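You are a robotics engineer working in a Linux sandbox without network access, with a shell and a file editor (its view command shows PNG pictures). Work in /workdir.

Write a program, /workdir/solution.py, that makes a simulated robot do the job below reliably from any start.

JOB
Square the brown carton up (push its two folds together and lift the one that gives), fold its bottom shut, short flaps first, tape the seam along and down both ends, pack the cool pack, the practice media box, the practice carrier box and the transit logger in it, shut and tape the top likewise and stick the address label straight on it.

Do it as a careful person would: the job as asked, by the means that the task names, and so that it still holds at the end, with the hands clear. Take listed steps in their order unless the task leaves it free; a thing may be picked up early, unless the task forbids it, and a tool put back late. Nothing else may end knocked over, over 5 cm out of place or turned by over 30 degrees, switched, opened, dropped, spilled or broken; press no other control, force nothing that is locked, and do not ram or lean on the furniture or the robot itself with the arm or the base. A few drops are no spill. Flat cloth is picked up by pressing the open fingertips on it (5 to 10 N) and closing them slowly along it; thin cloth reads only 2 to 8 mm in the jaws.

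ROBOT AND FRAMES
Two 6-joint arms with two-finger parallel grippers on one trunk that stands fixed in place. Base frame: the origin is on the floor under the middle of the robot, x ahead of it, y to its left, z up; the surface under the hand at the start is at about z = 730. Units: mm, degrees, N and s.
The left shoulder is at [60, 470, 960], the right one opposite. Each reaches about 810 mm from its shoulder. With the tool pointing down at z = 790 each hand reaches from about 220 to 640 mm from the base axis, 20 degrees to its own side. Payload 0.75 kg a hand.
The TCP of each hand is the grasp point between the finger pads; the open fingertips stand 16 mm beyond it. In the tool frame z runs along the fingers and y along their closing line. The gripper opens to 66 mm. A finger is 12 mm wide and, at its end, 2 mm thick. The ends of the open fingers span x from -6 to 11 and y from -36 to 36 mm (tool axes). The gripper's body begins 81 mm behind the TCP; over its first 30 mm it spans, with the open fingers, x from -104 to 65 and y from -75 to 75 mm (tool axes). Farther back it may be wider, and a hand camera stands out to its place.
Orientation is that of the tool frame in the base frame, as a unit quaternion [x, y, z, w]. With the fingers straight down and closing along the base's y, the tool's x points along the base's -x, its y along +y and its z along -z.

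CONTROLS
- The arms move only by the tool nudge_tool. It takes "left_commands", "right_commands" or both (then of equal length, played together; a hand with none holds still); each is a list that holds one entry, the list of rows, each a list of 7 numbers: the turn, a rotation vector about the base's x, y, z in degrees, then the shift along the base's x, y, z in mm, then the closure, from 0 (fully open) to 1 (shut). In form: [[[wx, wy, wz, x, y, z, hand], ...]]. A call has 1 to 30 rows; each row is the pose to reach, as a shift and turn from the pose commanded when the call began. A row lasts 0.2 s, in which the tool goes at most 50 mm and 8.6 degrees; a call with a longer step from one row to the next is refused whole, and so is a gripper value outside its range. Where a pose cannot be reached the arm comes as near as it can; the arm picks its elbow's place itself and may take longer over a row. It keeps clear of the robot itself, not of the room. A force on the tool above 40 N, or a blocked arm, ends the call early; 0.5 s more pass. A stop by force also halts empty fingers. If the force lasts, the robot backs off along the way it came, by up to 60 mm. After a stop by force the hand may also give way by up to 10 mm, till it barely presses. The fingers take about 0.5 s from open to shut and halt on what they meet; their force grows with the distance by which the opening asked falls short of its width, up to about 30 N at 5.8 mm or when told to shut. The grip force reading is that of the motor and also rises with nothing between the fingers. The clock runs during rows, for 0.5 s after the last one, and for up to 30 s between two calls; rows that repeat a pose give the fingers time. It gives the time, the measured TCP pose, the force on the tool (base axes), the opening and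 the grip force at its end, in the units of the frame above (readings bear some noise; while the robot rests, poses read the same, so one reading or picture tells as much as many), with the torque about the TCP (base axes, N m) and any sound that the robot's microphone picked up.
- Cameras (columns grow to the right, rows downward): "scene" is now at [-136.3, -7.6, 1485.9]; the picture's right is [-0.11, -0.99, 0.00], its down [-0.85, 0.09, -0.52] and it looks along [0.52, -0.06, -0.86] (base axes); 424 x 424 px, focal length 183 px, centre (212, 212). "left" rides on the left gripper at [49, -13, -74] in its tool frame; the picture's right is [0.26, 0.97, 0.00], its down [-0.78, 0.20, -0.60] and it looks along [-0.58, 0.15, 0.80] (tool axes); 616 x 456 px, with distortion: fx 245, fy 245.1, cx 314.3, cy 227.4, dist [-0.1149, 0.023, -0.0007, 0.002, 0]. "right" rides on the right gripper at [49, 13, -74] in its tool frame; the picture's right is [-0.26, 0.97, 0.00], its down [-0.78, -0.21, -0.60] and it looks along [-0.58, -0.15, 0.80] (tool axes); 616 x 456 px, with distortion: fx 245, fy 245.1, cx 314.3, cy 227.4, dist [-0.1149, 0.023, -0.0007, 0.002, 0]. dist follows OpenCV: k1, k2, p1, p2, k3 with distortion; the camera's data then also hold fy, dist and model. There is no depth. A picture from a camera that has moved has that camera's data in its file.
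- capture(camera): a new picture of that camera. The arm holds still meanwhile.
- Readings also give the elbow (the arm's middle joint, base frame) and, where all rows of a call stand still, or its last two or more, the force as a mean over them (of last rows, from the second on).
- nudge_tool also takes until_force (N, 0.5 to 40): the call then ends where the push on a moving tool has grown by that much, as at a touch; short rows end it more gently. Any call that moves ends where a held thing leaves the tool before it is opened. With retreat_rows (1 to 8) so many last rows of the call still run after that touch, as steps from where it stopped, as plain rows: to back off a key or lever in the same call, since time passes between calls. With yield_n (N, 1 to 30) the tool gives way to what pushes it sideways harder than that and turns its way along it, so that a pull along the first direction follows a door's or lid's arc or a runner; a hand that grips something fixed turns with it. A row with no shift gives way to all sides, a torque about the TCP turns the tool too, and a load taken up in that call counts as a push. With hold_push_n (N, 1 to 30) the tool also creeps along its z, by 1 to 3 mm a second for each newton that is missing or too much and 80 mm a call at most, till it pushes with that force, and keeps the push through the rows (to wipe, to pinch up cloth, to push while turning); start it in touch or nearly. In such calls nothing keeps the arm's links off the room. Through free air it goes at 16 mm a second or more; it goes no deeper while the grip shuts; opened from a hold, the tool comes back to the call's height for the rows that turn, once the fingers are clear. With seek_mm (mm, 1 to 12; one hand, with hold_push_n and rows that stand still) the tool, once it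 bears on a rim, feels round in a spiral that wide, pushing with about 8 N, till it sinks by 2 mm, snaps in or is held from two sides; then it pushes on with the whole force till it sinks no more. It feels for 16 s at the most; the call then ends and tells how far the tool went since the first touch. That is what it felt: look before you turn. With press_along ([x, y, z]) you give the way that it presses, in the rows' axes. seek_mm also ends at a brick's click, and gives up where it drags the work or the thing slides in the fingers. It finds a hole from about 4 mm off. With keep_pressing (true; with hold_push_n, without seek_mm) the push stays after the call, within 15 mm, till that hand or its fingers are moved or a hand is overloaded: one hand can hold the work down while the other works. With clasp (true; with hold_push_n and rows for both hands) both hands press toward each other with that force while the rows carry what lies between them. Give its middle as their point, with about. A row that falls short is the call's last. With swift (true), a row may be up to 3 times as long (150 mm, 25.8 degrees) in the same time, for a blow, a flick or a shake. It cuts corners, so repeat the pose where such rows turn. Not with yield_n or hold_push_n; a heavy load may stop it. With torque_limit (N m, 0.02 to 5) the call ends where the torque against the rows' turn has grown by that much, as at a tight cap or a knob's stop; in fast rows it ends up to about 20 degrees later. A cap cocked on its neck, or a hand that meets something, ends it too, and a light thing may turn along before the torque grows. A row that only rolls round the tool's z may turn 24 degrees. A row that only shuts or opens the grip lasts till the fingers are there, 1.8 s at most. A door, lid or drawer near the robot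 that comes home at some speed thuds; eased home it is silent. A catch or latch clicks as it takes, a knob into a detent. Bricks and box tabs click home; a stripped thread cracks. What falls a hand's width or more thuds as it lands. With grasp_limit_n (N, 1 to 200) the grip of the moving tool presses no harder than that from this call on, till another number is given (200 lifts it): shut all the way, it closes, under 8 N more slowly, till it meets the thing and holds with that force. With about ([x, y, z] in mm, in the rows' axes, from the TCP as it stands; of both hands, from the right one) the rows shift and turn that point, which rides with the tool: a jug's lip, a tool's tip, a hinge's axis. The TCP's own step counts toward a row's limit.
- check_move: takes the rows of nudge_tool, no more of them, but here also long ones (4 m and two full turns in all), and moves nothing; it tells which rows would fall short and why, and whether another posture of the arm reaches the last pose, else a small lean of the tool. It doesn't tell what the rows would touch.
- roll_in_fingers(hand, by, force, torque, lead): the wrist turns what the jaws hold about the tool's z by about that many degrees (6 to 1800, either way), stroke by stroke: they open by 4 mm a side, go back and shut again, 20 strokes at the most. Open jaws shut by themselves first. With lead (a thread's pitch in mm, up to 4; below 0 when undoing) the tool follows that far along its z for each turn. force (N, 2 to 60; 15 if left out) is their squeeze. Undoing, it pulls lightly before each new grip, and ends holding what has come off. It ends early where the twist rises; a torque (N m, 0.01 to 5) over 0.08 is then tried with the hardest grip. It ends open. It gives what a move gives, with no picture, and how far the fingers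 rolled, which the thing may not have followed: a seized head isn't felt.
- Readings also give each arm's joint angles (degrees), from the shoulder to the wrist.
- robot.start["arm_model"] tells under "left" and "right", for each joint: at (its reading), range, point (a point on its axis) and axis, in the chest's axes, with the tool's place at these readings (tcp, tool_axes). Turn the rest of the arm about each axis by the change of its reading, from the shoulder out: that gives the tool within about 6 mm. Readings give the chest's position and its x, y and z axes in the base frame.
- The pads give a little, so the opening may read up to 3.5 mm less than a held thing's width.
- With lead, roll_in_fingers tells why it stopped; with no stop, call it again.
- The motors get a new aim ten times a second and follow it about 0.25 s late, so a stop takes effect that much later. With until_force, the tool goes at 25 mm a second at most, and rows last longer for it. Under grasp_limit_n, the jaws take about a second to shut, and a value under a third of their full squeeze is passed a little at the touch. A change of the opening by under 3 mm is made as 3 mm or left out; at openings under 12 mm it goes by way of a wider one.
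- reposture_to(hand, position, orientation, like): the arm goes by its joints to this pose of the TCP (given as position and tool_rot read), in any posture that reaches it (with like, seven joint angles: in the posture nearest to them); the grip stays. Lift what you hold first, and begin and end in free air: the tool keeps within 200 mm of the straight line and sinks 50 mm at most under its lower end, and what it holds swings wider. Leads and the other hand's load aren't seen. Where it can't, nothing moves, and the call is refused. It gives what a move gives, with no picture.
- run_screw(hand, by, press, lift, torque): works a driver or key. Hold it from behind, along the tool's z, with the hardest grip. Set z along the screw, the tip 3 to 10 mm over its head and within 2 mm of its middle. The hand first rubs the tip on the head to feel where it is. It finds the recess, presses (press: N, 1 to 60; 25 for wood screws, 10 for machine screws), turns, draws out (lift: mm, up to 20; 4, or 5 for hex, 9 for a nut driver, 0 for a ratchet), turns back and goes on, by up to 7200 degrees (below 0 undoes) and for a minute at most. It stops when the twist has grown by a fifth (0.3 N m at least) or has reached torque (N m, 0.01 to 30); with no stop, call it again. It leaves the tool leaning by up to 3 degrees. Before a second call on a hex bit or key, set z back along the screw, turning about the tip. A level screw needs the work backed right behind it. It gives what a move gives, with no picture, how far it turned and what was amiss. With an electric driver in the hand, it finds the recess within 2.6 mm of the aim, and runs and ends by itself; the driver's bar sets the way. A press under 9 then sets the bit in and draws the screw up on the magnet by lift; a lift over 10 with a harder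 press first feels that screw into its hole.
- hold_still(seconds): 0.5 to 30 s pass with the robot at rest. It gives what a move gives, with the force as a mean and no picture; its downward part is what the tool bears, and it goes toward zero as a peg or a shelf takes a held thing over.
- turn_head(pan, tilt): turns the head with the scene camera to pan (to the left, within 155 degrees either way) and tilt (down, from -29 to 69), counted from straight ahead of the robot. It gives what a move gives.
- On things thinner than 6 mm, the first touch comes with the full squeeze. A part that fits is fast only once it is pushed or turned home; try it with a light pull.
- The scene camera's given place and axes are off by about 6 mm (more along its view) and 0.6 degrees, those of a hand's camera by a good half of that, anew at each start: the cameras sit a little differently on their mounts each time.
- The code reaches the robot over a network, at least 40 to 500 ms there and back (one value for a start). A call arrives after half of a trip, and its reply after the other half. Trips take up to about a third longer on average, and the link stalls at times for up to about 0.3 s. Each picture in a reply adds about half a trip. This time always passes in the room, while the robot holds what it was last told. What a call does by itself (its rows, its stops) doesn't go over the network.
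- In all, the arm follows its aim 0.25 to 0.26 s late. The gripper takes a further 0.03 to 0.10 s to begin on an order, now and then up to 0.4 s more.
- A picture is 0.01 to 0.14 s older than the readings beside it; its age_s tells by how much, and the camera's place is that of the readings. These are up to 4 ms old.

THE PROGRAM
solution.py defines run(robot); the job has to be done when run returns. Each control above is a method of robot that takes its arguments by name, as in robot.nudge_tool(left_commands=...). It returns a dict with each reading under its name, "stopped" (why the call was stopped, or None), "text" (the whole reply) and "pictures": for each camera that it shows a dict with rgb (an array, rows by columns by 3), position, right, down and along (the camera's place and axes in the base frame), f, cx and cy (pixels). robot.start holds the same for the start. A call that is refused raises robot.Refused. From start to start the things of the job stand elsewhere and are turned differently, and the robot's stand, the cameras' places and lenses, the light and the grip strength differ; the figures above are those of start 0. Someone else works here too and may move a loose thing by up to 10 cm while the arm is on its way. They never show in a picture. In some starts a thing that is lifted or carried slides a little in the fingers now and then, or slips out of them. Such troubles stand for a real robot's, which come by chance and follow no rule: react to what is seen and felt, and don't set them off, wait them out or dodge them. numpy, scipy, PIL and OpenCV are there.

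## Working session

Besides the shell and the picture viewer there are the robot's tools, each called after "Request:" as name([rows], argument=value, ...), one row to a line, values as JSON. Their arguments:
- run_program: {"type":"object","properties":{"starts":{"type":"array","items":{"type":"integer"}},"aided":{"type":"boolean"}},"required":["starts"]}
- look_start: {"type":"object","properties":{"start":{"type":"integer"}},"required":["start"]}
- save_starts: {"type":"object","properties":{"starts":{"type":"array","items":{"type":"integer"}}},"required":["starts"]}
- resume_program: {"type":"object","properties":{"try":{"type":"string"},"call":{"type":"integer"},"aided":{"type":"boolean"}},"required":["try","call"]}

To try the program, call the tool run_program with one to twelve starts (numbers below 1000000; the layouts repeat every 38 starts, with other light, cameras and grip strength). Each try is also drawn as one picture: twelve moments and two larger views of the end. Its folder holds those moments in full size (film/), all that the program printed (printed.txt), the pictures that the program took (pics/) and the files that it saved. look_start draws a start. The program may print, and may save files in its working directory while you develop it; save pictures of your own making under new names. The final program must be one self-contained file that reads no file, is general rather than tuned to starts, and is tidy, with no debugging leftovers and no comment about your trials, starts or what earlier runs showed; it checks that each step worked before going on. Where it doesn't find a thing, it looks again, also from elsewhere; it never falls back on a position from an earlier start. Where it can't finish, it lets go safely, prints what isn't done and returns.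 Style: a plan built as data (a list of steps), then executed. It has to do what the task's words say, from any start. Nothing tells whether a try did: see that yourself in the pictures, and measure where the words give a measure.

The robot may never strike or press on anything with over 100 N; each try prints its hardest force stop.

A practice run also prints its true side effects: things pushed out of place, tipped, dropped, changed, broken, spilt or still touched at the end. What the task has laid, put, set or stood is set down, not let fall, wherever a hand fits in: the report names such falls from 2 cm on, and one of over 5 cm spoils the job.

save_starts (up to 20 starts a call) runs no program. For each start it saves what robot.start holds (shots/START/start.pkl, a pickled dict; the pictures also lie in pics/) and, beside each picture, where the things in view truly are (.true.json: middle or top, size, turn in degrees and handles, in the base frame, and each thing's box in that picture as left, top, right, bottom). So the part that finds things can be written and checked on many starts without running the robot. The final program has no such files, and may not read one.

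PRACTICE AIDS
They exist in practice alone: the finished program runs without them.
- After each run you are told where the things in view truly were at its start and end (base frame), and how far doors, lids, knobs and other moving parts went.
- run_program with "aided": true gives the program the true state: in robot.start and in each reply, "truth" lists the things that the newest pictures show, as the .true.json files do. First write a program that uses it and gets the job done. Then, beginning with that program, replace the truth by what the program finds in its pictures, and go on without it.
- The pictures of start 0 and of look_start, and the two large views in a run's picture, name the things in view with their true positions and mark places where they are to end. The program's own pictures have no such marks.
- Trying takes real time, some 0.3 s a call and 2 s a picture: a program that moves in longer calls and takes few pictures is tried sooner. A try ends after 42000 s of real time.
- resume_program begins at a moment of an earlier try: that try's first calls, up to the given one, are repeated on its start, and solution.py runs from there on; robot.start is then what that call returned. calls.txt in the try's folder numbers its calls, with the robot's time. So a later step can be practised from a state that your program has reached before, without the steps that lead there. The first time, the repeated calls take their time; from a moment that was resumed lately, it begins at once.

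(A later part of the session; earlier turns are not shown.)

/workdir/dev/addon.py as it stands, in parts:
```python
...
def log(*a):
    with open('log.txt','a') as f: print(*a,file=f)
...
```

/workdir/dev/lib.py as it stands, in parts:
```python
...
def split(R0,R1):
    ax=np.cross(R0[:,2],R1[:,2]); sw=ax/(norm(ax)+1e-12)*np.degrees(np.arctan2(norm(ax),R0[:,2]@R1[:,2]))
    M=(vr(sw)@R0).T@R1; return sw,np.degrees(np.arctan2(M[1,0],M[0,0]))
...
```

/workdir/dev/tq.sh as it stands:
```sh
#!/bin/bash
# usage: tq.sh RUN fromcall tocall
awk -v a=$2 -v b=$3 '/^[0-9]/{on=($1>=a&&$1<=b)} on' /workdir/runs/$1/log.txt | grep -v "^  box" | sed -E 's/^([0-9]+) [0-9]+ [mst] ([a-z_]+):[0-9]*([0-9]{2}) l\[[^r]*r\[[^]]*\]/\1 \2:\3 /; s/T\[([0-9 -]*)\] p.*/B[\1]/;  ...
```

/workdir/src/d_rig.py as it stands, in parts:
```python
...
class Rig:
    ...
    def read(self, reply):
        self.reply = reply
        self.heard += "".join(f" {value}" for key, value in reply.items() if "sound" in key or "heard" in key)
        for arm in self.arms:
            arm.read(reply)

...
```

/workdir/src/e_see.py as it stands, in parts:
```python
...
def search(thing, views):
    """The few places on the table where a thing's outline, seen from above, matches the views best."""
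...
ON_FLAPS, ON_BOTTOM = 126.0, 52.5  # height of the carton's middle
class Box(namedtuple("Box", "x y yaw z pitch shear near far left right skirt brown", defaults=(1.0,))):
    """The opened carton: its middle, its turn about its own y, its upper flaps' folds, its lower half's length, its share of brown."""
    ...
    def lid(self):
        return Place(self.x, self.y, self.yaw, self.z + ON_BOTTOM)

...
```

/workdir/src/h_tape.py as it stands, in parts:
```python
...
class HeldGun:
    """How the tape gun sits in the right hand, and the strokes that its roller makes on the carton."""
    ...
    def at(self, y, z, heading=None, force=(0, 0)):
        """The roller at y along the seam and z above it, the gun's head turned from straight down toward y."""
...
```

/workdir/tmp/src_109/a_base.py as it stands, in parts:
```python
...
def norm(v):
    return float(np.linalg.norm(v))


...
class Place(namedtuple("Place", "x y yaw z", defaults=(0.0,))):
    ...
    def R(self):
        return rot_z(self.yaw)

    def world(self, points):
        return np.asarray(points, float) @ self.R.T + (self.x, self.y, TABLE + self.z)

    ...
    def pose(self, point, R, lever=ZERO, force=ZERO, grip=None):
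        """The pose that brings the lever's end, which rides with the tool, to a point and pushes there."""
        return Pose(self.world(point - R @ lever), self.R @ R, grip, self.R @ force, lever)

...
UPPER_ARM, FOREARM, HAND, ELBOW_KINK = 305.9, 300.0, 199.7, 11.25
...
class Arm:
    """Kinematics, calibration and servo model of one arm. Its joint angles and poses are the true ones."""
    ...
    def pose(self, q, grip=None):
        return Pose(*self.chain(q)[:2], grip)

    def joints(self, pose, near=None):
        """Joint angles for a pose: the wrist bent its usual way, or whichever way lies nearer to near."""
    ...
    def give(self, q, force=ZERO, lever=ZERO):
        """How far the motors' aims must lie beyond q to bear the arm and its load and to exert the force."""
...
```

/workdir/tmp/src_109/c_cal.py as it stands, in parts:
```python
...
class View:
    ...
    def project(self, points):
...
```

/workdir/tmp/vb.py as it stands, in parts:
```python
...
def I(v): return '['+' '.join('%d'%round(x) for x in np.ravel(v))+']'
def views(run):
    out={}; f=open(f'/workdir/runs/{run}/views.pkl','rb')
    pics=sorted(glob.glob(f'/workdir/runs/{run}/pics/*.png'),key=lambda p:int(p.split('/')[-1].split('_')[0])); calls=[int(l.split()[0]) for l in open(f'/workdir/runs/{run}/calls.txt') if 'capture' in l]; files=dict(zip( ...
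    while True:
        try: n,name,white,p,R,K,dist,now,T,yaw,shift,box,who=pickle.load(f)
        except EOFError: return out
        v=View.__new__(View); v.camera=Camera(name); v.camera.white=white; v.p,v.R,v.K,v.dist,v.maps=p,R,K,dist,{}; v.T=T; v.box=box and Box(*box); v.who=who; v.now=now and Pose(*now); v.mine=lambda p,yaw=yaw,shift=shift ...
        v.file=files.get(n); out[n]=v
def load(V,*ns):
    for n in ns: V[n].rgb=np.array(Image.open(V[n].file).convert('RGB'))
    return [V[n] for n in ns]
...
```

```bash
cd /workdir && for s in 169 168; do echo == $s; grep -A7 "m take_gun.*:17[0-9][0-9] .* -\?[0-9]\]e.*g38" runs/113_start$s/log.txt | grep -A7 -B1 "m ease" | grep -v "^--\|find\| s take\|ease\| t t" | sed -E 's/l\[[^r]*r\[/r[/' | cut -c1-100 | head -12; done;  for s in 169 168 155 161; do echo $s; awk '/grip_gun/{n=3} /^  gun/&&n>0{printf "%s ",$0; n--; if(!n)print ""}' runs/113_start$s/log.txt | sed -E 's/\] \[[^]]*\] T/]T/g; s/ +/ /g'; done
```

```text
== 169
271 394 m take_gun:1772 r[460 -447 8]e[5 0 7]g38F[-8 -1 31]b[2 7 -1 -1 -2 2]  
273 397 m grip_gun:1754 r[-67 -329 -169]e[1 1 0]g22b[2 7 -1 -1 -2 2]  
  gun [2.  0.5] [1 2 -7] T[-3 -2 5 1 1]
276 407 m take_gun:1775 r[181 -450 274]e[1 2 0]g22b[2 7 -1 -1 -2 2]  roller[-259 -297 -71] 
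  gun [-1.6  1. ] [-3 3 5] T[0 2 0 -3 0]
400 598 m take_gun:1772 r[480 -444 8]e[3 1 7]g38F[-4 1 28]  
402 601 m grip_gun:1754 r[-74 -330 -168]e[0 0 0]g22  
  gun [2.2 0. ] [0 0 -7] T[-6 -1 5 1 0]
405 611 m take_gun:1775 r[178 -451 275]e[-2 -1 0]g22  roller[-287 -284 -71] 
  gun [ 8.7 -0.1] [-5 0 -28] T[-3 1 2 7 0]
476 748 m take_gun:1772 r[476 -446 8]e[3 0 7]g38F[-7 0 36]  
478 750 m grip_gun:1754 r[-35 -342 -168]e[0 1 0]g22  
== 168
256 370 m take_gun:1772 r[362 -463 3]e[1 1 2]g38F[-10 -3 22]  
258 372 m grip_gun:1754 r[-171 -305 -174]e[0 0 0]g20  
  gun [-0.5  0.5] [0 2 2] T[-3 1 10 0 0]
261 382 m take_gun:1775 r[181 -430 277]e[1 3 3]g20  roller[-248 -273 -65] 
  gun [0.3 0.8] [0 2 -1] T[-2 0 8 -1 0]
671 985 m take_gun:1772 r[369 -465 6]e[3 -1 5]g38F[-10 -2 29]  
673 988 m grip_gun:1754 r[-147 -314 -97]e[0 0 0]g22  
  gun [1.5 0. ] [0 0 -5] T[-5 0 7 0 -1]
676 998 m take_gun:1775 r[181 -430 277]e[0 2 2]g22  roller[-237 -282 6] 
  gun [11.6 -6.7] [-10 -21 -37] T[-2 1 7 7 0]
744 1126 m take_gun:1772 r[366 -463 3]e[1 0 2]g38  
746 1129 m grip_gun:1754 r[-158 -306 -100]e[0 0 0]g20  
169
 gun [2. 0.5]T[-3 -2 5 1 1] gun [-1.6 1. ]T[0 2 0 -3 0] gun [10.8 1.1]T[16 1 5 9 1] 
 gun [2.2 0. ]T[-6 -1 5 1 0] gun [ 8.7 -0.1]T[-3 1 2 7 0] gun [-0.6 2. ]T[8 2 7 0 2] 
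 gun [1.5 0.5]T[-6 -1 5 1 1] gun [13.6 0. ]T[-4 2 1 6 1] gun [19.1 0.5]T[14 1 6 17 1] 
 gun [ 2. -0.5]T[-5 -1 5 1 0] gun [15.1 0.6]T[1 2 2 13 0] gun [8.8 5.5]T[13 2 8 10 3] 
 gun [1.8 1.5]T[-3 -1 5 1 0] gun [2.6 0.4]T[1 2 2 1 0] gun [-11. 7.2]T[9 3 9 -10 2] 
168
 gun [-0.5 0.5]T[-3 1 10 0 0] gun [0.3 0.8]T[-2 0 8 -1 0] gun [1.2 1.6]T[0 1 9 2 0] 
 gun [1.5 0. ]T[-5 0 7 0 -1] gun [11.6 -6.7]T[-2 1 7 7 0] gun [10.6 1.8]T[3 1 8 9 1] 
 gun [-0.8 -0.5]T[-2 0 10 0 -1] gun [6. 0.7]T[1 1 10 7 0] gun [6.3 2.1]T[2 1 10 7 0] 
155
 gun [-0.2 0. ]T[-1 -2 13 0 0] gun [5.2 0.5]T[1 4 13 7 0] gun [6.7 2.1]T[3 3 14 8 1] 
 gun [0.2 0.5]T[-3 -3 12 0 0] gun [-2.5 1.3]T[-3 3 11 -2 0] gun [-0.3 1.3]T[-2 3 12 1 1] 
161
 gun [ 0.2 -0.5]T[-3 1 11 0 0] gun [5. 1.6]T[-1 0 11 6 1] gun [4.8 2.3]T[1 1 11 6 1] 
 gun [-0.8 0.5]T[3 1 12 0 0] gun [5.8 1.1]T[7 1 12 8 -1] gun [7. 2.4]T[8 1 12 9 1] 
```

```bash
cd /workdir && cat > tmp/g6.py <<'E'
exec(open('/workdir/tmp/vb.py').read())
ims=[]
for run in ('113_start169','113_start155'):
    V=views(run); n=[n for n,v in V.items() if v.who[0]=='seen_slip'][0]; v,=load(V,n); ims.append(np.uint8(255*(v.rgb[::-1,::-1][100:400,130:480]/255)**0.6))
V=views('113_start119'); L=open('/workdir/runs/113_start119/log.txt').read().split('\n')
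ks=[i for i,l in enumerate(L) if l.startswith('  bare')]; c=[int(l.split()[0]) for l in L[:ks[1]] if ' t inspect' in l][-1]
vs=load(V,c+1,c+2,c+3); box=vs[0].box
for v in vs[1:]:
    im=v.rgb.copy()
    for x in (-38,-12,12,38): cv2.circle(im,tuple(v.project(box.lid.world([(x,90,0)]))[0].round().astype(int).tolist()),1,(0,0,255))
    c=v.project(box.lid.world([(0,60,0)]))[0].round().astype(int); h=90 if v is vs[1] else 50
    ims.append(cv2.resize(im[max(c[1]-h,0):c[1]+h,c[0]-h*4//3:c[0]+h*4//3],(400,300),interpolation=cv2.INTER_CUBIC))
Image.fromarray(np.hstack(ims)).save('/workdir/tmp/m.png')
E
python3 tmp/g6.py; grep -n "bare\|^== [78]" runs/113_start119/log.txt | head -3; a=$(grep -n "bare" runs/113_start119/log.txt | sed -n 2p | cut -d: -f1); n=$(sed -n "1,${a}p" runs/113_start119/log.txt | grep " t inspect" | tail -1 | cut -d' ' -f1); dev/tq.sh 113_start119 $((n-62)) $((n-12)) 120
```

```text
137:== 7 tape the bottom call 194 clock 274 04:46:50
250:  bare [(90, 0), (102, 0), (113.5, -12)]
379:  bare [(90, 0)]

407 land:73 e[1 -1 1]g19 roller[-3 -68 24] 
408 land:74 e[0 1 -1]g19 roller[-4 -68 21] 
409 land:75 e[0 0 1]g19 rip roller[-1 -65 13]  gun(-9.7 -1.2) T[7 -3 19 -8 0]
411 roll:83 e[-2 3 -1]g19 roller[-8 -57 13]  gun( 17.3 -13.2) T[6 -4 19 -8 0]
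413 roll:83 e[-4 4 -3]g20 roller[-10 -34 20]  gun(-1.5 -4.7) T[8 -3 17 0 -5]
415 roll:83 e[1 2 -1]g20 roller[-3 -22 11]  gun(-6.3 -2. ) T[6 -4 18 -4 -5]
417 roll:83 e[1 1 1]g19 roller[-1 -11 10]  gun(-6.3 -0.5) T[5 -3 19 -4 0]
419 roll:83 e[2 2 0]g19 snap, rip roller[-1 7 10]  gun(-6.3 -0.5) T[5 -2 19 -4 0]
421 roll:83 e[2 1 0]g19 rip roller[-2 26 10]  gun(-5.3 0. ) T[5 -2 19 -4 1]
423 roll:83 e[2 2 -1]g19 rip roller[-3 45 10]  gun(-5.3 0. ) T[6 -2 20 -4 1]
425 roll:83 e[2 2 -3]g19 rip roller[-2 64 8]  gun(-5.3 1. ) T[5 -2 19 -4 2]
427 roll:83 e[2 4 -7]g20 roller[-3 84 6]  gun(-5.3 1.5) T[4 -1 19 -4 4]
429 roll:83 e[-1 6 -2]g20 roller[-4 82 7]  gun(-5.3 1.5) T[4 -1 20 -4 4]
431 roll:83 e[1 4 -6]g20 roller[-1 88 5]  gun(-6.3 1.5) T[4 -2 19 -4 4]
433 roll:83 e[1 4 -8]g20 roller[-1 101 3] 
434 down_the_end:02 e[-2 3 1]g19 roller[-3 135 6]  gun(-2.8 -3. ) T[5 -2 19 -2 -2]
436 down_the_end:04 e[1 1 6]g19 roller[1 135 -11]  gun(-2.6 -3.1) T[5 -1 20 -2 -2]
438 down_the_end:09 e[3 -1 5]g19 roller[3 128 -13]  gun(-3.5 -2.8) T[5 -1 19 -3 -2]
440 down_the_end:09 e[3 -2 0]g19 roller[1 127 -15]  gun(-2.5 -3.8) T[5 -1 19 -2 -3]
442 down_the_end:09 e[4 -3 -3]g19 roller[1 126 -15]  gun(-2.5 -3.8) T[6 -2 19 -2 -3]
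444 down_the_end:09 e[7 -6 -7]g20 roller[2 123 -14]  gun(-2. -5.3) T[6 -2 19 -1 -5]
446 down_the_end:09 e[8 -7 -5]g21 roller[2 118 -8]  gun(-1.7 -7.3) T[7 -2 19 -1 -6]
448 down_the_end:09 e[9 -9 -4]g22 snap, rip roller[4 110 -2]  gun( -1.6 -10.5) T[7 -2 19 0 -10]
450 down_the_end:17 e[11 -12 1]g24 rip roller[6 100 -34]  gun( -1.1 -12.3) T[8 -3 19 1 -14]
452 cut:31 e[13 -15 -3]g24 snap roller[10 100 -34] 
454 cut:32 e[0 0 -1]g19 roller[-6 -145 59] 
455 tape_seam:01 e[-1 1 -2]g19 roller[-7 -144 58] 
456 put_gun_back:83 e[-1 1 3]g18 roller[-16 -294 329]  gun(-1.4 0.5) T[13 -2 18 1 0]
```

View /workdir/tmp/m.png

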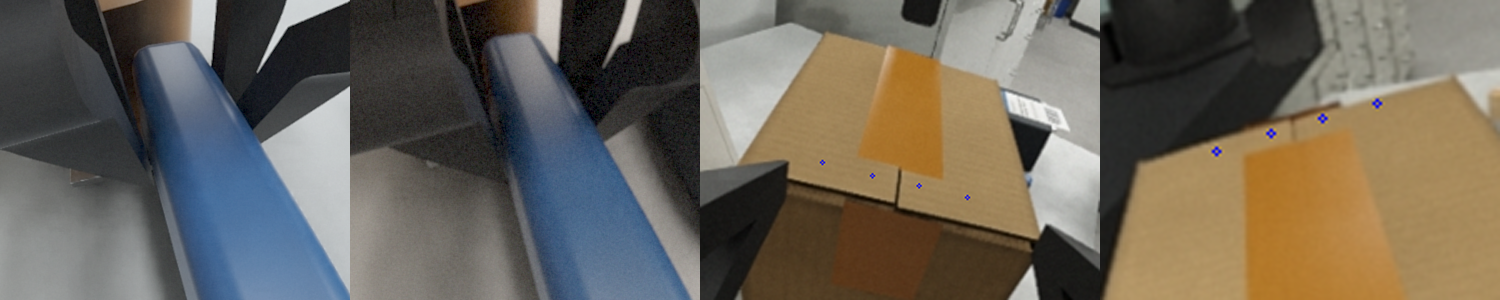

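```bash
cd /workdir && cat > tmp/g2.py <<'E'
exec(open('/workdir/tmp/vb.py').read())
import types
arm=Arm('right'); job=types.SimpleNamespace(rig=types.SimpleNamespace(right=arm))
for z0 in (ON_FLAPS,ON_BOTTOM):
  job.box=Box(404,-115,20,z0,0,0,90,90,90,90,50)
  gun=HeldGun(job); print('skew',gun.skew)
  for y,hds in ((-60,(-1,-6)),(20,(-10,)),(60,(-15,-10)),(88,(-24,-18,-12)),(108,(-32,-26,-20,-14))):
    for hd in hds:
      HEADINGS=(0,1),(hd,hd)
      p=gun.at(y,12,force=(1.5,-9))[arm]; q=arm.joints(p); d=arm.pose(q+arm.give(q,p.force,p.lever)-arm.give(q))
      print(z0,y,hd,'bend %.0f'%(q[2]-ELBOW_KINK),I(q[3:]),'tip',I((d.tip-p.tip)@job.box.lid.R),'roller',I((d.p+d.R@p.lever-p.p-p.R@p.lever)@job.box.lid.R))
E
python3 tmp/g2.py; cat > dev/rl.py <<'E'
import glob,re,sys
from collections import defaultdict
import numpy as np
T=defaultdict(list)
for r in sys.argv[1:]:
  for f in sorted(glob.glob('/workdir/runs/%s_start*/log.txt'%r)):
    L=open(f).read().split('\n'); py=None
    for i,l in enumerate(L):
        m=' m roll:' in l and re.search(r' r\[[^]]*\]e\[([^]]*)\]g(\d+)(?:F\[([^]]*)\])?(.*) roller\[([^]]*)\]',l)
        if m:
            y=int(m[5].split()[1]); t=re.search(r'gun \[(.*?)\].*T\[(.*)\]',L[i+1])
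            if py is not None and 12<y-py<30: T[(y+10)//20*20].append((*map(int,m[1].split()),int(m[5].split()[2]),'rip' in m[4],int(t[2].split()[4]) if t else np.nan,np.linalg.norm(list(map(int,m[3].split()))) if m[3] else 20))
            py=y
for k in sorted(T):
    A=np.array(T[k],float); print(k,len(A),'rip %.2f'%A[:,4].mean(),'e',A[:,:3].mean(0).round(1),'z %.1f'%A[:,3].mean(),'twist %.1f'%np.nanmean(A[:,5]),'Fmax %.0f'%A[:,6].max(),'| miss ez',A[A[:,4]==0,2].astype(int).tolist()[:24])
E
python3 dev/rl.py 109 113 2>/dev/null
```

```text
skew 3
126.0 -60 -1 bend 114 [-129 35 -44] tip [-2 6 -24] roller [-12 3 -23]
126.0 -60 -6 bend 112 [-124 37 -53] tip [-2 6 -24] roller [-12 4 -22]
126.0 20 -10 bend 100 [-110 47 -68] tip [-2 6 -24] roller [-11 4 -23]
126.0 60 -15 bend 91 [-104 52 -79] tip [-2 6 -25] roller [-11 5 -23]
126.0 60 -10 bend 94 [-106 50 -72] tip [-2 6 -25] roller [-11 4 -23]
126.0 88 -24 bend 79 [-99 56 -92] tip [-3 6 -26] roller [-11 7 -24]
126.0 88 -18 bend 83 [-101 55 -85] tip [-3 6 -26] roller [-11 6 -24]
126.0 88 -12 bend 87 [-102 53 -77] tip [-2 6 -26] roller [-11 4 -24]
126.0 108 -32 bend 71 [-98 57 -103] tip [-3 6 -27] roller [-11 8 -26]
126.0 108 -26 bend 75 [-99 56 -96] tip [-3 6 -27] roller [-11 7 -25]
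126.0 108 -20 bend 79 [-100 54 -88] tip [-3 6 -26] roller [-11 6 -25]
126.0 108 -14 bend 84 [-102 52 -81] tip [-3 6 -26] roller [-11 4 -25]
skew 2
52.5 -60 -1 bend 120 [-142 46 -27] tip [-4 4 -23] roller [-15 1 -21]
52.5 -60 -6 bend 119 [-137 47 -36] tip [-4 4 -22] roller [-14 2 -21]
52.5 20 -10 bend 106 [-120 53 -52] tip [-4 4 -23] roller [-13 2 -21]
52.5 60 -15 bend 97 [-113 56 -64] tip [-4 4 -24] roller [-13 3 -22]
52.5 60 -10 bend 100 [-115 55 -57] tip [-4 4 -24] roller [-13 2 -22]
52.5 88 -24 bend 85 [-107 59 -79] tip [-4 4 -24] roller [-12 4 -23]
52.5 88 -18 bend 89 [-109 58 -71] tip [-4 4 -24] roller [-13 3 -23]
52.5 88 -12 bend 93 [-111 56 -63] tip [-4 4 -24] roller [-13 2 -23]
52.5 108 -32 bend 76 [-104 60 -90] tip [-5 4 -25] roller [-12 6 -25]
52.5 108 -26 bend 80 [-105 59 -83] tip [-4 4 -25] roller [-12 4 -24]
52.5 108 -20 bend 85 [-107 58 -75] tip [-4 4 -25] roller [-13 3 -24]
52.5 108 -14 bend 89 [-109 56 -67] tip [-4 4 -25] roller [-13 2 -23]
-80 51 rip 0.76 e [ 1.  -0.4 -1.9] z 10.5 twist -1.3 Fmax 20 | miss ez [-1, -1, -1, -1, -1, -1, -2, -2, -1, -1, -1, -1]
-60 56 rip 0.68 e [ 1.1 -0.2 -1.1] z 10.5 twist -1.3 Fmax 20 | miss ez [-1, -1, 0, 0, -1, -1, -2, -1, -1, -1, 0, -1, -1, -3, -1, -2, -1, -1]
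-40 51 rip 0.65 e [ 0.9  0.1 -0.5] z 12.1 twist -1.0 Fmax 20 | miss ez [-1, -1, -3, 0, 0, 0, 0, 0, 0, 0, -1, 0, -3, -1, -4, 0, 0, 0]
-20 67 rip 0.90 e [ 1.1  0.1 -0.1] z 11.3 twist -0.3 Fmax 20 | miss ez [-1, 0, 0, 0, -1, -5, 0]
0 72 rip 0.82 e [ 1.   0.5 -0.2] z 11.3 twist -0.1 Fmax 20 | miss ez [1, -1, 0, -1, -1, 0, 0, 0, 0, 0, 0, 0, 0]
20 63 rip 0.86 e [ 0.9  0.9 -0.6] z 11.1 twist 0.1 Fmax 20 | miss ez [-1, 1, -1, -1, -1, 0, 0, -5, -1]
40 62 rip 0.92 e [ 0.6  0.8 -1.1] z 10.9 twist 0.5 Fmax 20 | miss ez [-1, -2, -1, -6, -1]
60 57 rip 0.89 e [ 0.2  1.4 -2.6] z 10.6 twist 1.1 Fmax 20 | miss ez [-2, -2, -5, -5, -4, -3]
80 57 rip 0.84 e [-0.2  1.7 -5.3] z 9.7 twist 2.3 Fmax 20 | miss ez [-4, -9, -5, -7, -6, -10, -9, -7, -6]
100 48 rip 0.83 e [-1.1  3.4 -6.6] z 9.5 twist 0.0 Fmax 20 | miss ez [-9, -9, -8, -6, -11, -8, -6, -6]
```

```bash
cd /workdir && wc -l src/*.py && cat src/h_tape.py
```

```text
   286 src/a_base.py
   138 src/c_cal.py
   169 src/d_rig.py
   323 src/e_see.py
   258 src/f_job.py
   385 src/g_carton.py
   348 src/h_tape.py
   139 src/i_label.py
     9 src/mk.py
    98 src/z_plan.py
  2153 total


# ---------------------------------------------------------------- taping

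TAPING_SPOT = Place(398, -120, 19.5)
GUN_GRIP, GUN_ROLLER, GUN_WEIGHT = vec(45, 0, 17), vec(234, -33, 29), vec(125, 10, 29)
GUN_TOE, GUN_RIDGE = vec(243, -38, 0), unit((-88, 108, 0))  # the line on which it rests when its handle is propped up
GUN_HOLD = rot_y(-4) @ DOWN
GUN_ALOFT = vec(43, -18, 122, -104, 116, -10)
FIRST_YAW = 17  # the most with which the wrist gets the gun to the first end
LAST_BEND = 42  # a straighter elbow at the last end makes the joints' friction read as a great force
WALL = HALF_LENGTH + 12  # where the roller's axis is when it touches an end wall
LANDING = -101  # where it comes down on the top
HEADINGS = (-118, -100, -25, 60, 88, 108, 119), (-5, 3, -5, -15, -24, -32, -38)  # places along the seam, and the gun's lean


def warmth(view, full=0.15):
    """For each pixel: 1 where it is reddish, like the tape, and -1 where it is bluish, like the gun."""
    r, g, b = channels(view)
    return np.clip((r - b) / (r + g + b + 0.05) / full, -1, 1)


class HeldGun:
    """How the tape gun sits in the right hand, and the strokes that its roller makes on the carton."""

    def __init__(self, job):
        self.job, self.rig, self.arm = job, job.rig, job.rig.right
        self.slip = self.hub_error = np.zeros(2)
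        self.overhang = self.aside = self.steering = 0.0
        self.laid = LANDING
        for self.skew in range(7):
            if self.arm.joints(self.at(WALL + 6, -14, -62)[self.arm])[2] > ELBOW_KINK + LAST_BEND:
                break

    def in_tool(self, points, slip):
        return (points - GUN_GRIP + X * self.overhang) @ rotation((0, *slip)).T @ GUN_HOLD

    def means(self, values, view, points, slips):
        placed = np.array([self.in_tool(points, slip) for slip in slips]) @ self.arm.now.R.T + self.arm.now.p
        return sample(values, view, placed).mean(1)

    def seen_overhang(self):
        """How far the gun has slid forward in the fingers, by where its handle seems to end."""
        view, = self.rig.look(self.arm)
        values, xs = warmth(view), np.arange(30, 150)
        along = [self.means(values, view, np.array([(x, y, 43) for y in (-2, 1, 4)]), [(0, 0)])[0] for x in xs]
        return max((xs[np.cumsum(along).argmin()] - 66) / 2.2, -5)

    def seen_slip(self):
        """How far the gun has turned in the fingers: by the hub in its roll and, where it shows, by its roller's black end."""
        view, = self.rig.look(self.arm)
        slips = np.mgrid[-24:22, -12:12:0.5].reshape(2, -1).T
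        roll, hub = (self.means(warmth(view), view, np.vstack([disc(*GUN_HUB, radius)[0] for radius in radii]), slips)
                     for radii in ((39, 43, 47), (25, 29, 33)))
        if (roll - hub).max() < 0.2 or not 15 < self.arm.gap < 28:
            raise Trouble("the tape gun has slipped")
        guess, level = slips[(roll - hub).argmax()] + self.hub_error, colours(view)[2]
        around = cv2.morphologyEx(np.pad(level, ((0, 21), (0, 0))), cv2.MORPH_CLOSE, np.ones((21, 1)))[:-21]
        changes, end = np.mgrid[-4:4.1:0.25, -5:5.1:0.5].reshape(2, -1).T, GUN_ROLLER + skin((-8, -9, 25), (8, 9, 25), 4)
        darkness, colour = (self.means(values, view, end, guess + changes) for values in (1 - level / (around + 0.03), warmth(view, 0.5)))
        scores = darkness - np.maximum(colour - 0.27, 0) - 0.006 * (changes ** 2).sum(1)
        change = changes[scores.argmax()] * (scores.max() > 0.5)
        self.hub_error = np.clip(self.hub_error + 0.3 * change, -4.5, 4.5)
        return guess + change

    def measure(self, rolling=False):
        """A roller that bears on the card does not skid. The hand follows it till the gun is upright, and then steers it."""
        pitch, twist = self.seen_slip()
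        self.slip = np.clip(pitch, min(self.slip[0], -1), max(self.slip[0], 2)) if rolling else pitch, twist
        self.steering = np.clip(self.roller((pitch, twist))[0] - self.aside - 2, -12, 3) if rolling else self.steering / 2

    def at(self, y, z, heading=None, force=(0, 0)):
        """The roller at y along the seam and z above it, the gun's head turned from straight down toward y."""
        c, s = cos_sin(np.interp(y, *HEADINGS) if heading is None else heading)
        lid, righting = self.job.box.lid, rot_y(np.clip(self.slip[0], -1, 6) - self.slip[0])
        yaws = min(FIRST_YAW - lid.yaw, 0), self.steering, self.steering, self.skew
        yaw = np.interp(y, (-115, -90, 85, 112), yaws) if heading is None else self.skew
        R = rot_z(yaw) @ frame(-X, (0, s, -c)) @ righting @ GUN_HOLD
        return {self.arm: lid.pose((self.aside, y, z), R, self.in_tool(GUN_ROLLER, self.slip), (0, *force), SHUT)}

    def roller(self, slip=None):
        return self.job.box.lid.local(self.arm.now.p + self.arm.now.R @ self.in_tool(GUN_ROLLER, self.slip if slip is None else slip))

    def lay(self, *stations, **pace):
        """Move, and tell how often tape was heard to come off the roll."""
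        before = self.rig.heard.count("rip")
        self.rig.move(*stations, **pace)
        return self.rig.heard.count("rip") - before

    def insist(self, stroke, *arguments):
        """Make a stroke, if need be again and a little to either side, till it lays tape."""
        holding_down = {self.rig.left: self.rig.left.goal}
        for attempt, self.aside in enumerate((self.aside, -4, 4)):
            try:
                if stroke(attempt, *arguments):
                    return
            except Overload:  # a stop slackens both arms
                self.rig.move(holding_down, speed=5)
        raise Trouble("no tape comes off the gun")

    def up_the_end(self, attempt):
        """The push grows on the way up, since the gun gives in the fingers; the more so if the tape doesn't take at once."""
        self.rig.move(self.at(-WALL - 16, -50), speed=12, turn=3)
        self.rig.settle(self.arm, within=3, tries=2)
        self.rig.move(self.at(2 - WALL, -50, force=(3, 0)), speed=3)
        taken = self.lay(self.at(2 - WALL, -50, force=(7.5, 0)), speed=3)
        push = 9.5 if taken and not attempt else 12
        return taken + self.lay(self.at(2 - WALL, -9, force=(push, 0)), self.at(2 - WALL, -5, force=(8, 0)), speed=4) > 1

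    def land(self, y):
        self.rig.move(self.at(self.roller()[1], 27), speed=6, turn=3)
        self.rig.move(self.at(y, 25), speed=8, turn=3)
        self.measure()
        self.rig.move(self.at(y, 22), speed=5, turn=3)
        self.rig.settle(self.arm, tries=2)
        self.rig.move(self.at(y, 12, force=(0.5, -8)), speed=3)

    def roll(self, end):
        """Roll along the top for as long as tape comes. The pressure is reckoned anew from the height felt on the way."""
        start = self.roller()[1]
        for y in np.linspace(start, end, int(abs(end - start) / 22) + 2):
            self.measure(rolling=True)
            _, felt, z = self.roller()
            if self.lay(self.at(y, np.clip(z, 6, 20), force=(1.5, -9)), speed=5, turn=2):
                self.laid = self.roller()[1]
            if self.roller()[1] < (felt + y) / 2 - 8:
                raise Trouble("the roller is caught")
            if self.roller()[1] > self.laid + 33:
                return False
        return True

    def along_the_top(self, attempt, end):
        if attempt:
            self.land(max(self.laid - 40, LANDING))
        return self.roll(end)

    def down_the_end(self, attempt):
        """Just below the corner the roller is drawn against the wall till the tape takes or the gun gives in the fingers."""
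        if attempt:
            self.withdraw()
            self.land(70)
        self.roll(108)
        self.rig.move(self.at(118, 12, force=(1.5, -6)), self.at(WALL + 2, 9, -42, (1, -1)), speed=3, turn=2)
        self.measure()
        self.rig.move(self.at(WALL + 6, -14, -62), speed=4, turn=2)
        self.measure()
        y, z, height, taken = WALL + 2, -14, self.roller()[2], 0
        for push in np.arange(2.5, 9.6):
            z += np.clip(-10 - height, -8, 4)
            taken += self.lay(self.at(y - 2, z, -64, (-push, 0)), speed=1.8, turn=1.2)
            slip = self.seen_slip()
            y, height = np.clip(self.roller()[1], WALL - 16, WALL + 2), self.roller(slip)[2]
            if height > 2:
                return False
            if push > 4 and (taken or slip[1] < self.slip[1] - 5):
                break
        stroke = (self.at(y - 3, z - height - depth, -62, (-push - 0.5 - attempt / 2, -1)) for depth in (28, 56))
        return self.lay(*stroke, speed=4, turn=1.5) and self.roller(self.seen_slip())[2] < -42

    def withdraw(self):
        """Take the roller off the wall that it may be on, and up."""
        _, y, z = self.roller()
        if z < 10 and abs(y) > 100:
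            y = np.sign(y) * (WALL + 10)
        self.rig.move(self.at(y, z), speed=3, turn=2)
        self.rig.move(self.at(y, max(z, 34)), speed=6, turn=2)
        self.rig.settle(self.arm, within=6, tries=2)

    def cut(self):
        """Tip the blade against the tape and draw the gun away."""
        z = self.roller()[2]
        self.rig.move(self.at(WALL - 5, z, -34, (-7, 0)), speed=3, turn=2)
        self.rig.move(self.at(WALL + 16, z + 5), self.at(WALL + 16, 45), self.at(0, 70), self.at(-145, 60), speed=14, turn=3)


def gun_way(job, place, allowance=ZERO, slip=0.0):
    """Stations by which the gun leaves the table. It is tipped onto its head, for held level it would swivel in the fingers."""
    arm, blocks = job.rig.right, job.obstacles(but=GUN)

    def tipped(angle, aside):
        c, s = cos_sin(angle)
        foot = place.toward(Place(255, place.y + aside, 0), angle / 68)
        return foot.pose(GUN_GRIP * (1, 1, c) + Z * 204 * s, rot_y(angle) @ GUN_HOLD, allowance, grip=SHUT)

    def room(pose):
        return min(30, *(block.gap(arm.surface(pose)) for block in blocks))

    asides = sorted(range(-30, 76, 5), key=abs)
    way = [max((tipped(angle, aside) for aside in asides), key=room) for angle in np.linspace(8, 68 - slip, 9)]
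    return [{arm: pose} for pose in (*way, way[-1].shifted((-105, 0, 86)))]


def grip_gun(job, place, pose):
    arm, gun = job.rig.right, HeldGun(job)
    job.rig.move({arm: arm.goal.gripping(SHUT)}, hold=3)
    del job.places[GUN]
    job.held[arm], job.gun = (GUN, place, pose), gun
    arm.carried = gun.in_tool(np.vstack([skin(*block, pitch=45) for block in GUN.bulk]), gun.slip)
    arm.load = (4.5, gun.in_tool(GUN_WEIGHT, gun.slip))
    gun.measure()


def take_gun(job):
    rig, arm = job.rig, job.rig.right

    def hand(place, lift=0.0):
        return {arm: place.pose(GUN_GRIP + Z * lift, GUN_HOLD, grip=closure(38))}

    place = job.approach(GUN, *(lambda place, lift=lift: hand(place, lift) for lift in (98, 45, 5)), within=1.5)
    if arm.miss() > 6:
        raise Trouble("the fingers do not get down round the tape gun's handle")
    pose = arm.goal.shifted(Z * -5)
    rig.move({arm: pose._replace(force=Z * -3.5)}, speed=3, hold=1)  # the fingertips feel the table
    rig.ease(arm)
    grip_gun(job, place, pose)
    rig.move(*gun_way(job, place), speed=11, turn=3)
    rig.travel({arm: arm.pose(GUN_ALOFT, SHUT)}, [], speed=14, turn=4)
    return job.gun


def put_gun_back(job):
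    """On the way down the gun's head is kept off the table, on which it would jam."""
    rig, arm, gun, home = job.rig, job.rig.right, job.gun, job.gun_home
    job.travel({arm: arm.pose(GUN_ALOFT, SHUT)}, speed=16, turn=4)
    with contextlib.suppress(Trouble):
        gun.measure()
    slip = np.clip(gun.slip[0], 0, 10)
    head = gun.in_tool(GUN_ROLLER + X * 16, (slip, 0))
    low, *tipping = gun_way(job, home, head - (GUN_ROLLER - GUN_GRIP) @ GUN_HOLD, slip)[::-1]
    rig.travel(low, [], speed=16, turn=4)
    rig.settle(arm, within=5, tries=2)
    rig.move(*tipping, speed=11, turn=3)
    set_down(job, arm, home, home.pose(GUN_GRIP - X * gun.overhang, GUN_HOLD, grip=closure(38)))


def fallen(x, y, yaw, tilt):
    """The pose of a gun with its toe at x and y, whose handle may have come down on something."""
    return Place(x, y, yaw).pose(ZERO, rotation(GUN_RIDGE * tilt), GUN_TOE)


def fallen_model(*values):
    gun = fallen(*values)
    return [part._replace(faces=part.faces @ gun.R.T + gun.p) for part in GUN.parts]


def find_fallen_gun(job):
    views = []
    for lookout in (1, 2, 0):
        job.park(job.rig.right, lookout=lookout)
        views += job.rig.look("scene", job.rig.right)
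    fits = []
    for tilt in (0, 22, 34, 46):
        parts = [part._replace(faces=part.faces - Z * TABLE) for part in fallen_model(0, 0, 0, tilt)]
        guesses = search(Thing(GUN.name, parts, [], GUN.y_range, GUN.yaws), views)
        fits += [fit(fallen_model, (*guess, tilt), (6, 6, 3, 4), views, size=170) for guess in guesses]
    values, agreement = max(fits, key=lambda entry: entry[1])
    if agreement < GUN.likeness:
        raise Trouble("the fallen tape gun is not to be seen")
    return values


def fetch_fallen_gun(job):
    """Draw a gun that has slipped out of the fingers back to its place."""
    rig, arm, home = job.rig, job.rig.right, job.gun_home

    def hand(back):
        gun = fallen(*values)
        return {arm: Pose(gun.p + gun.R @ (GUN_GRIP + Z * back), gun.R @ GUN_HOLD, closure(50))}

    values = find_fallen_gun(job)
    job.travel(hand(98))
    for back in (45, 4):
        values, _ = fit(fallen_model, values, (4, 4, 2, 2), rig.look("scene", arm), pull=10)
        rig.move(hand(back), speed=10)
    pose = home.pose(GUN_GRIP + Z * 4, GUN_HOLD, grip=closure(38))
    grip_gun(job, home, pose)
    job.gun_fell = False
    rig.move(*gun_way(job, home)[int(abs(values[3]) / 9)::-1], speed=6, turn=2)
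    set_down(job, arm, home, pose)
    job.park(arm)


def bare_spots(box, views):
    """The spots along the seam and down both ends where the card shows no stronger colour than beside them."""
    spots = [(views, y, 0) for y in range(-102, 103, 12)]
    spots += [([view], side * HALF_LENGTH, -depth) for view, side in zip(views[1:], (1, -1)) for depth in (12, 22, 32, 40)]

    def taped(view, y, z):
        on, beside = (np.median(sample(colours(view)[1], view, box.lid.world([[(side * x, y, z) for x in xs] for side in (1, -1)])))
                      for xs in ((8, 12, 16), (33, 38, 43)))
        return on > 1.2 * beside

    return [(y, z) for witnesses, y, z in spots if not any(taped(view, y, z) for view in witnesses)]


def tape_seam(job):
    """The left hand holds the flaps shut while the right one runs the gun up one end, along the seam and down the other."""
    rig, (left, right) = job.rig, job.rig.arms

    def astride(box, z, press=0.0):
        middle = FLAP / 2 * (cos_sin(box.near)[1] - cos_sin(box.far)[1]) * min(z / 50, 1)
        return {left: box.lid.tip((middle, 70, z), rot_z(-8) @ sideways(left, 28), -Z * press)}

    def on_far_flap(z, press=0.0):
        return {left: job.box.lid.tip((60, 92, z), rot_z(-42) @ sideways(left, 68), -Z * press, SHUT)}

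    def run_the_gun():
        gun.overhang = gun.seen_overhang()
        if gun.overhang > 16:
            raise Trouble("the tape gun has slid in the fingers")
        gun.measure()
        gun.insist(gun.up_the_end)
        rig.move(gun.at(-WALL - 3, 10, force=(3, 1)), gun.at(-WALL, 26), speed=5)
        gun.land(LANDING)
        gun.insist(gun.along_the_top, -62)
        gun.overhang += np.clip(gun.roller()[2] - 12, -10, 10)
        gun.insist(gun.along_the_top, -25)
        job.taped = True
        rig.move(astride(job.box, 45), speed=6)
        rig.move(on_far_flap(35), speed=15)
        rig.settle(left, tries=2)
        rig.move(on_far_flap(0, 12), speed=5)
        gun.insist(gun.along_the_top, 92)
        gun.insist(gun.down_the_end)
        gun.cut()

    slide_box(job, TAPING_SPOT, 20)
    job.park(right)
    box = job.approach(None, lambda box: astride(box, 95))
    rig.move(astride(box, 62), speed=20)
    rig.settle(left, tries=2)
    rig.move(astride(box, 0, 10), speed=6)
    job.box = box._replace(**dict.fromkeys(FLAPS, 90))
    job.see_box()
    gun = take_gun(job)
    job.travel(gun.at(-150, 70), speed=14, turn=3.5)
    try:
        run_the_gun()
    except Trouble:
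        gun.withdraw()
        raise
    rig.move(on_far_flap(50), speed=8)
    if not succeeds("putting the tape gun back", put_gun_back, job):
        recover(job)
    views = inspect(job)
    if bare_spots(job.box, views):
        raise Trouble("the tape has gaps")
    job.box = job.box._replace(**dict.fromkeys(FLAPS, 90))
```

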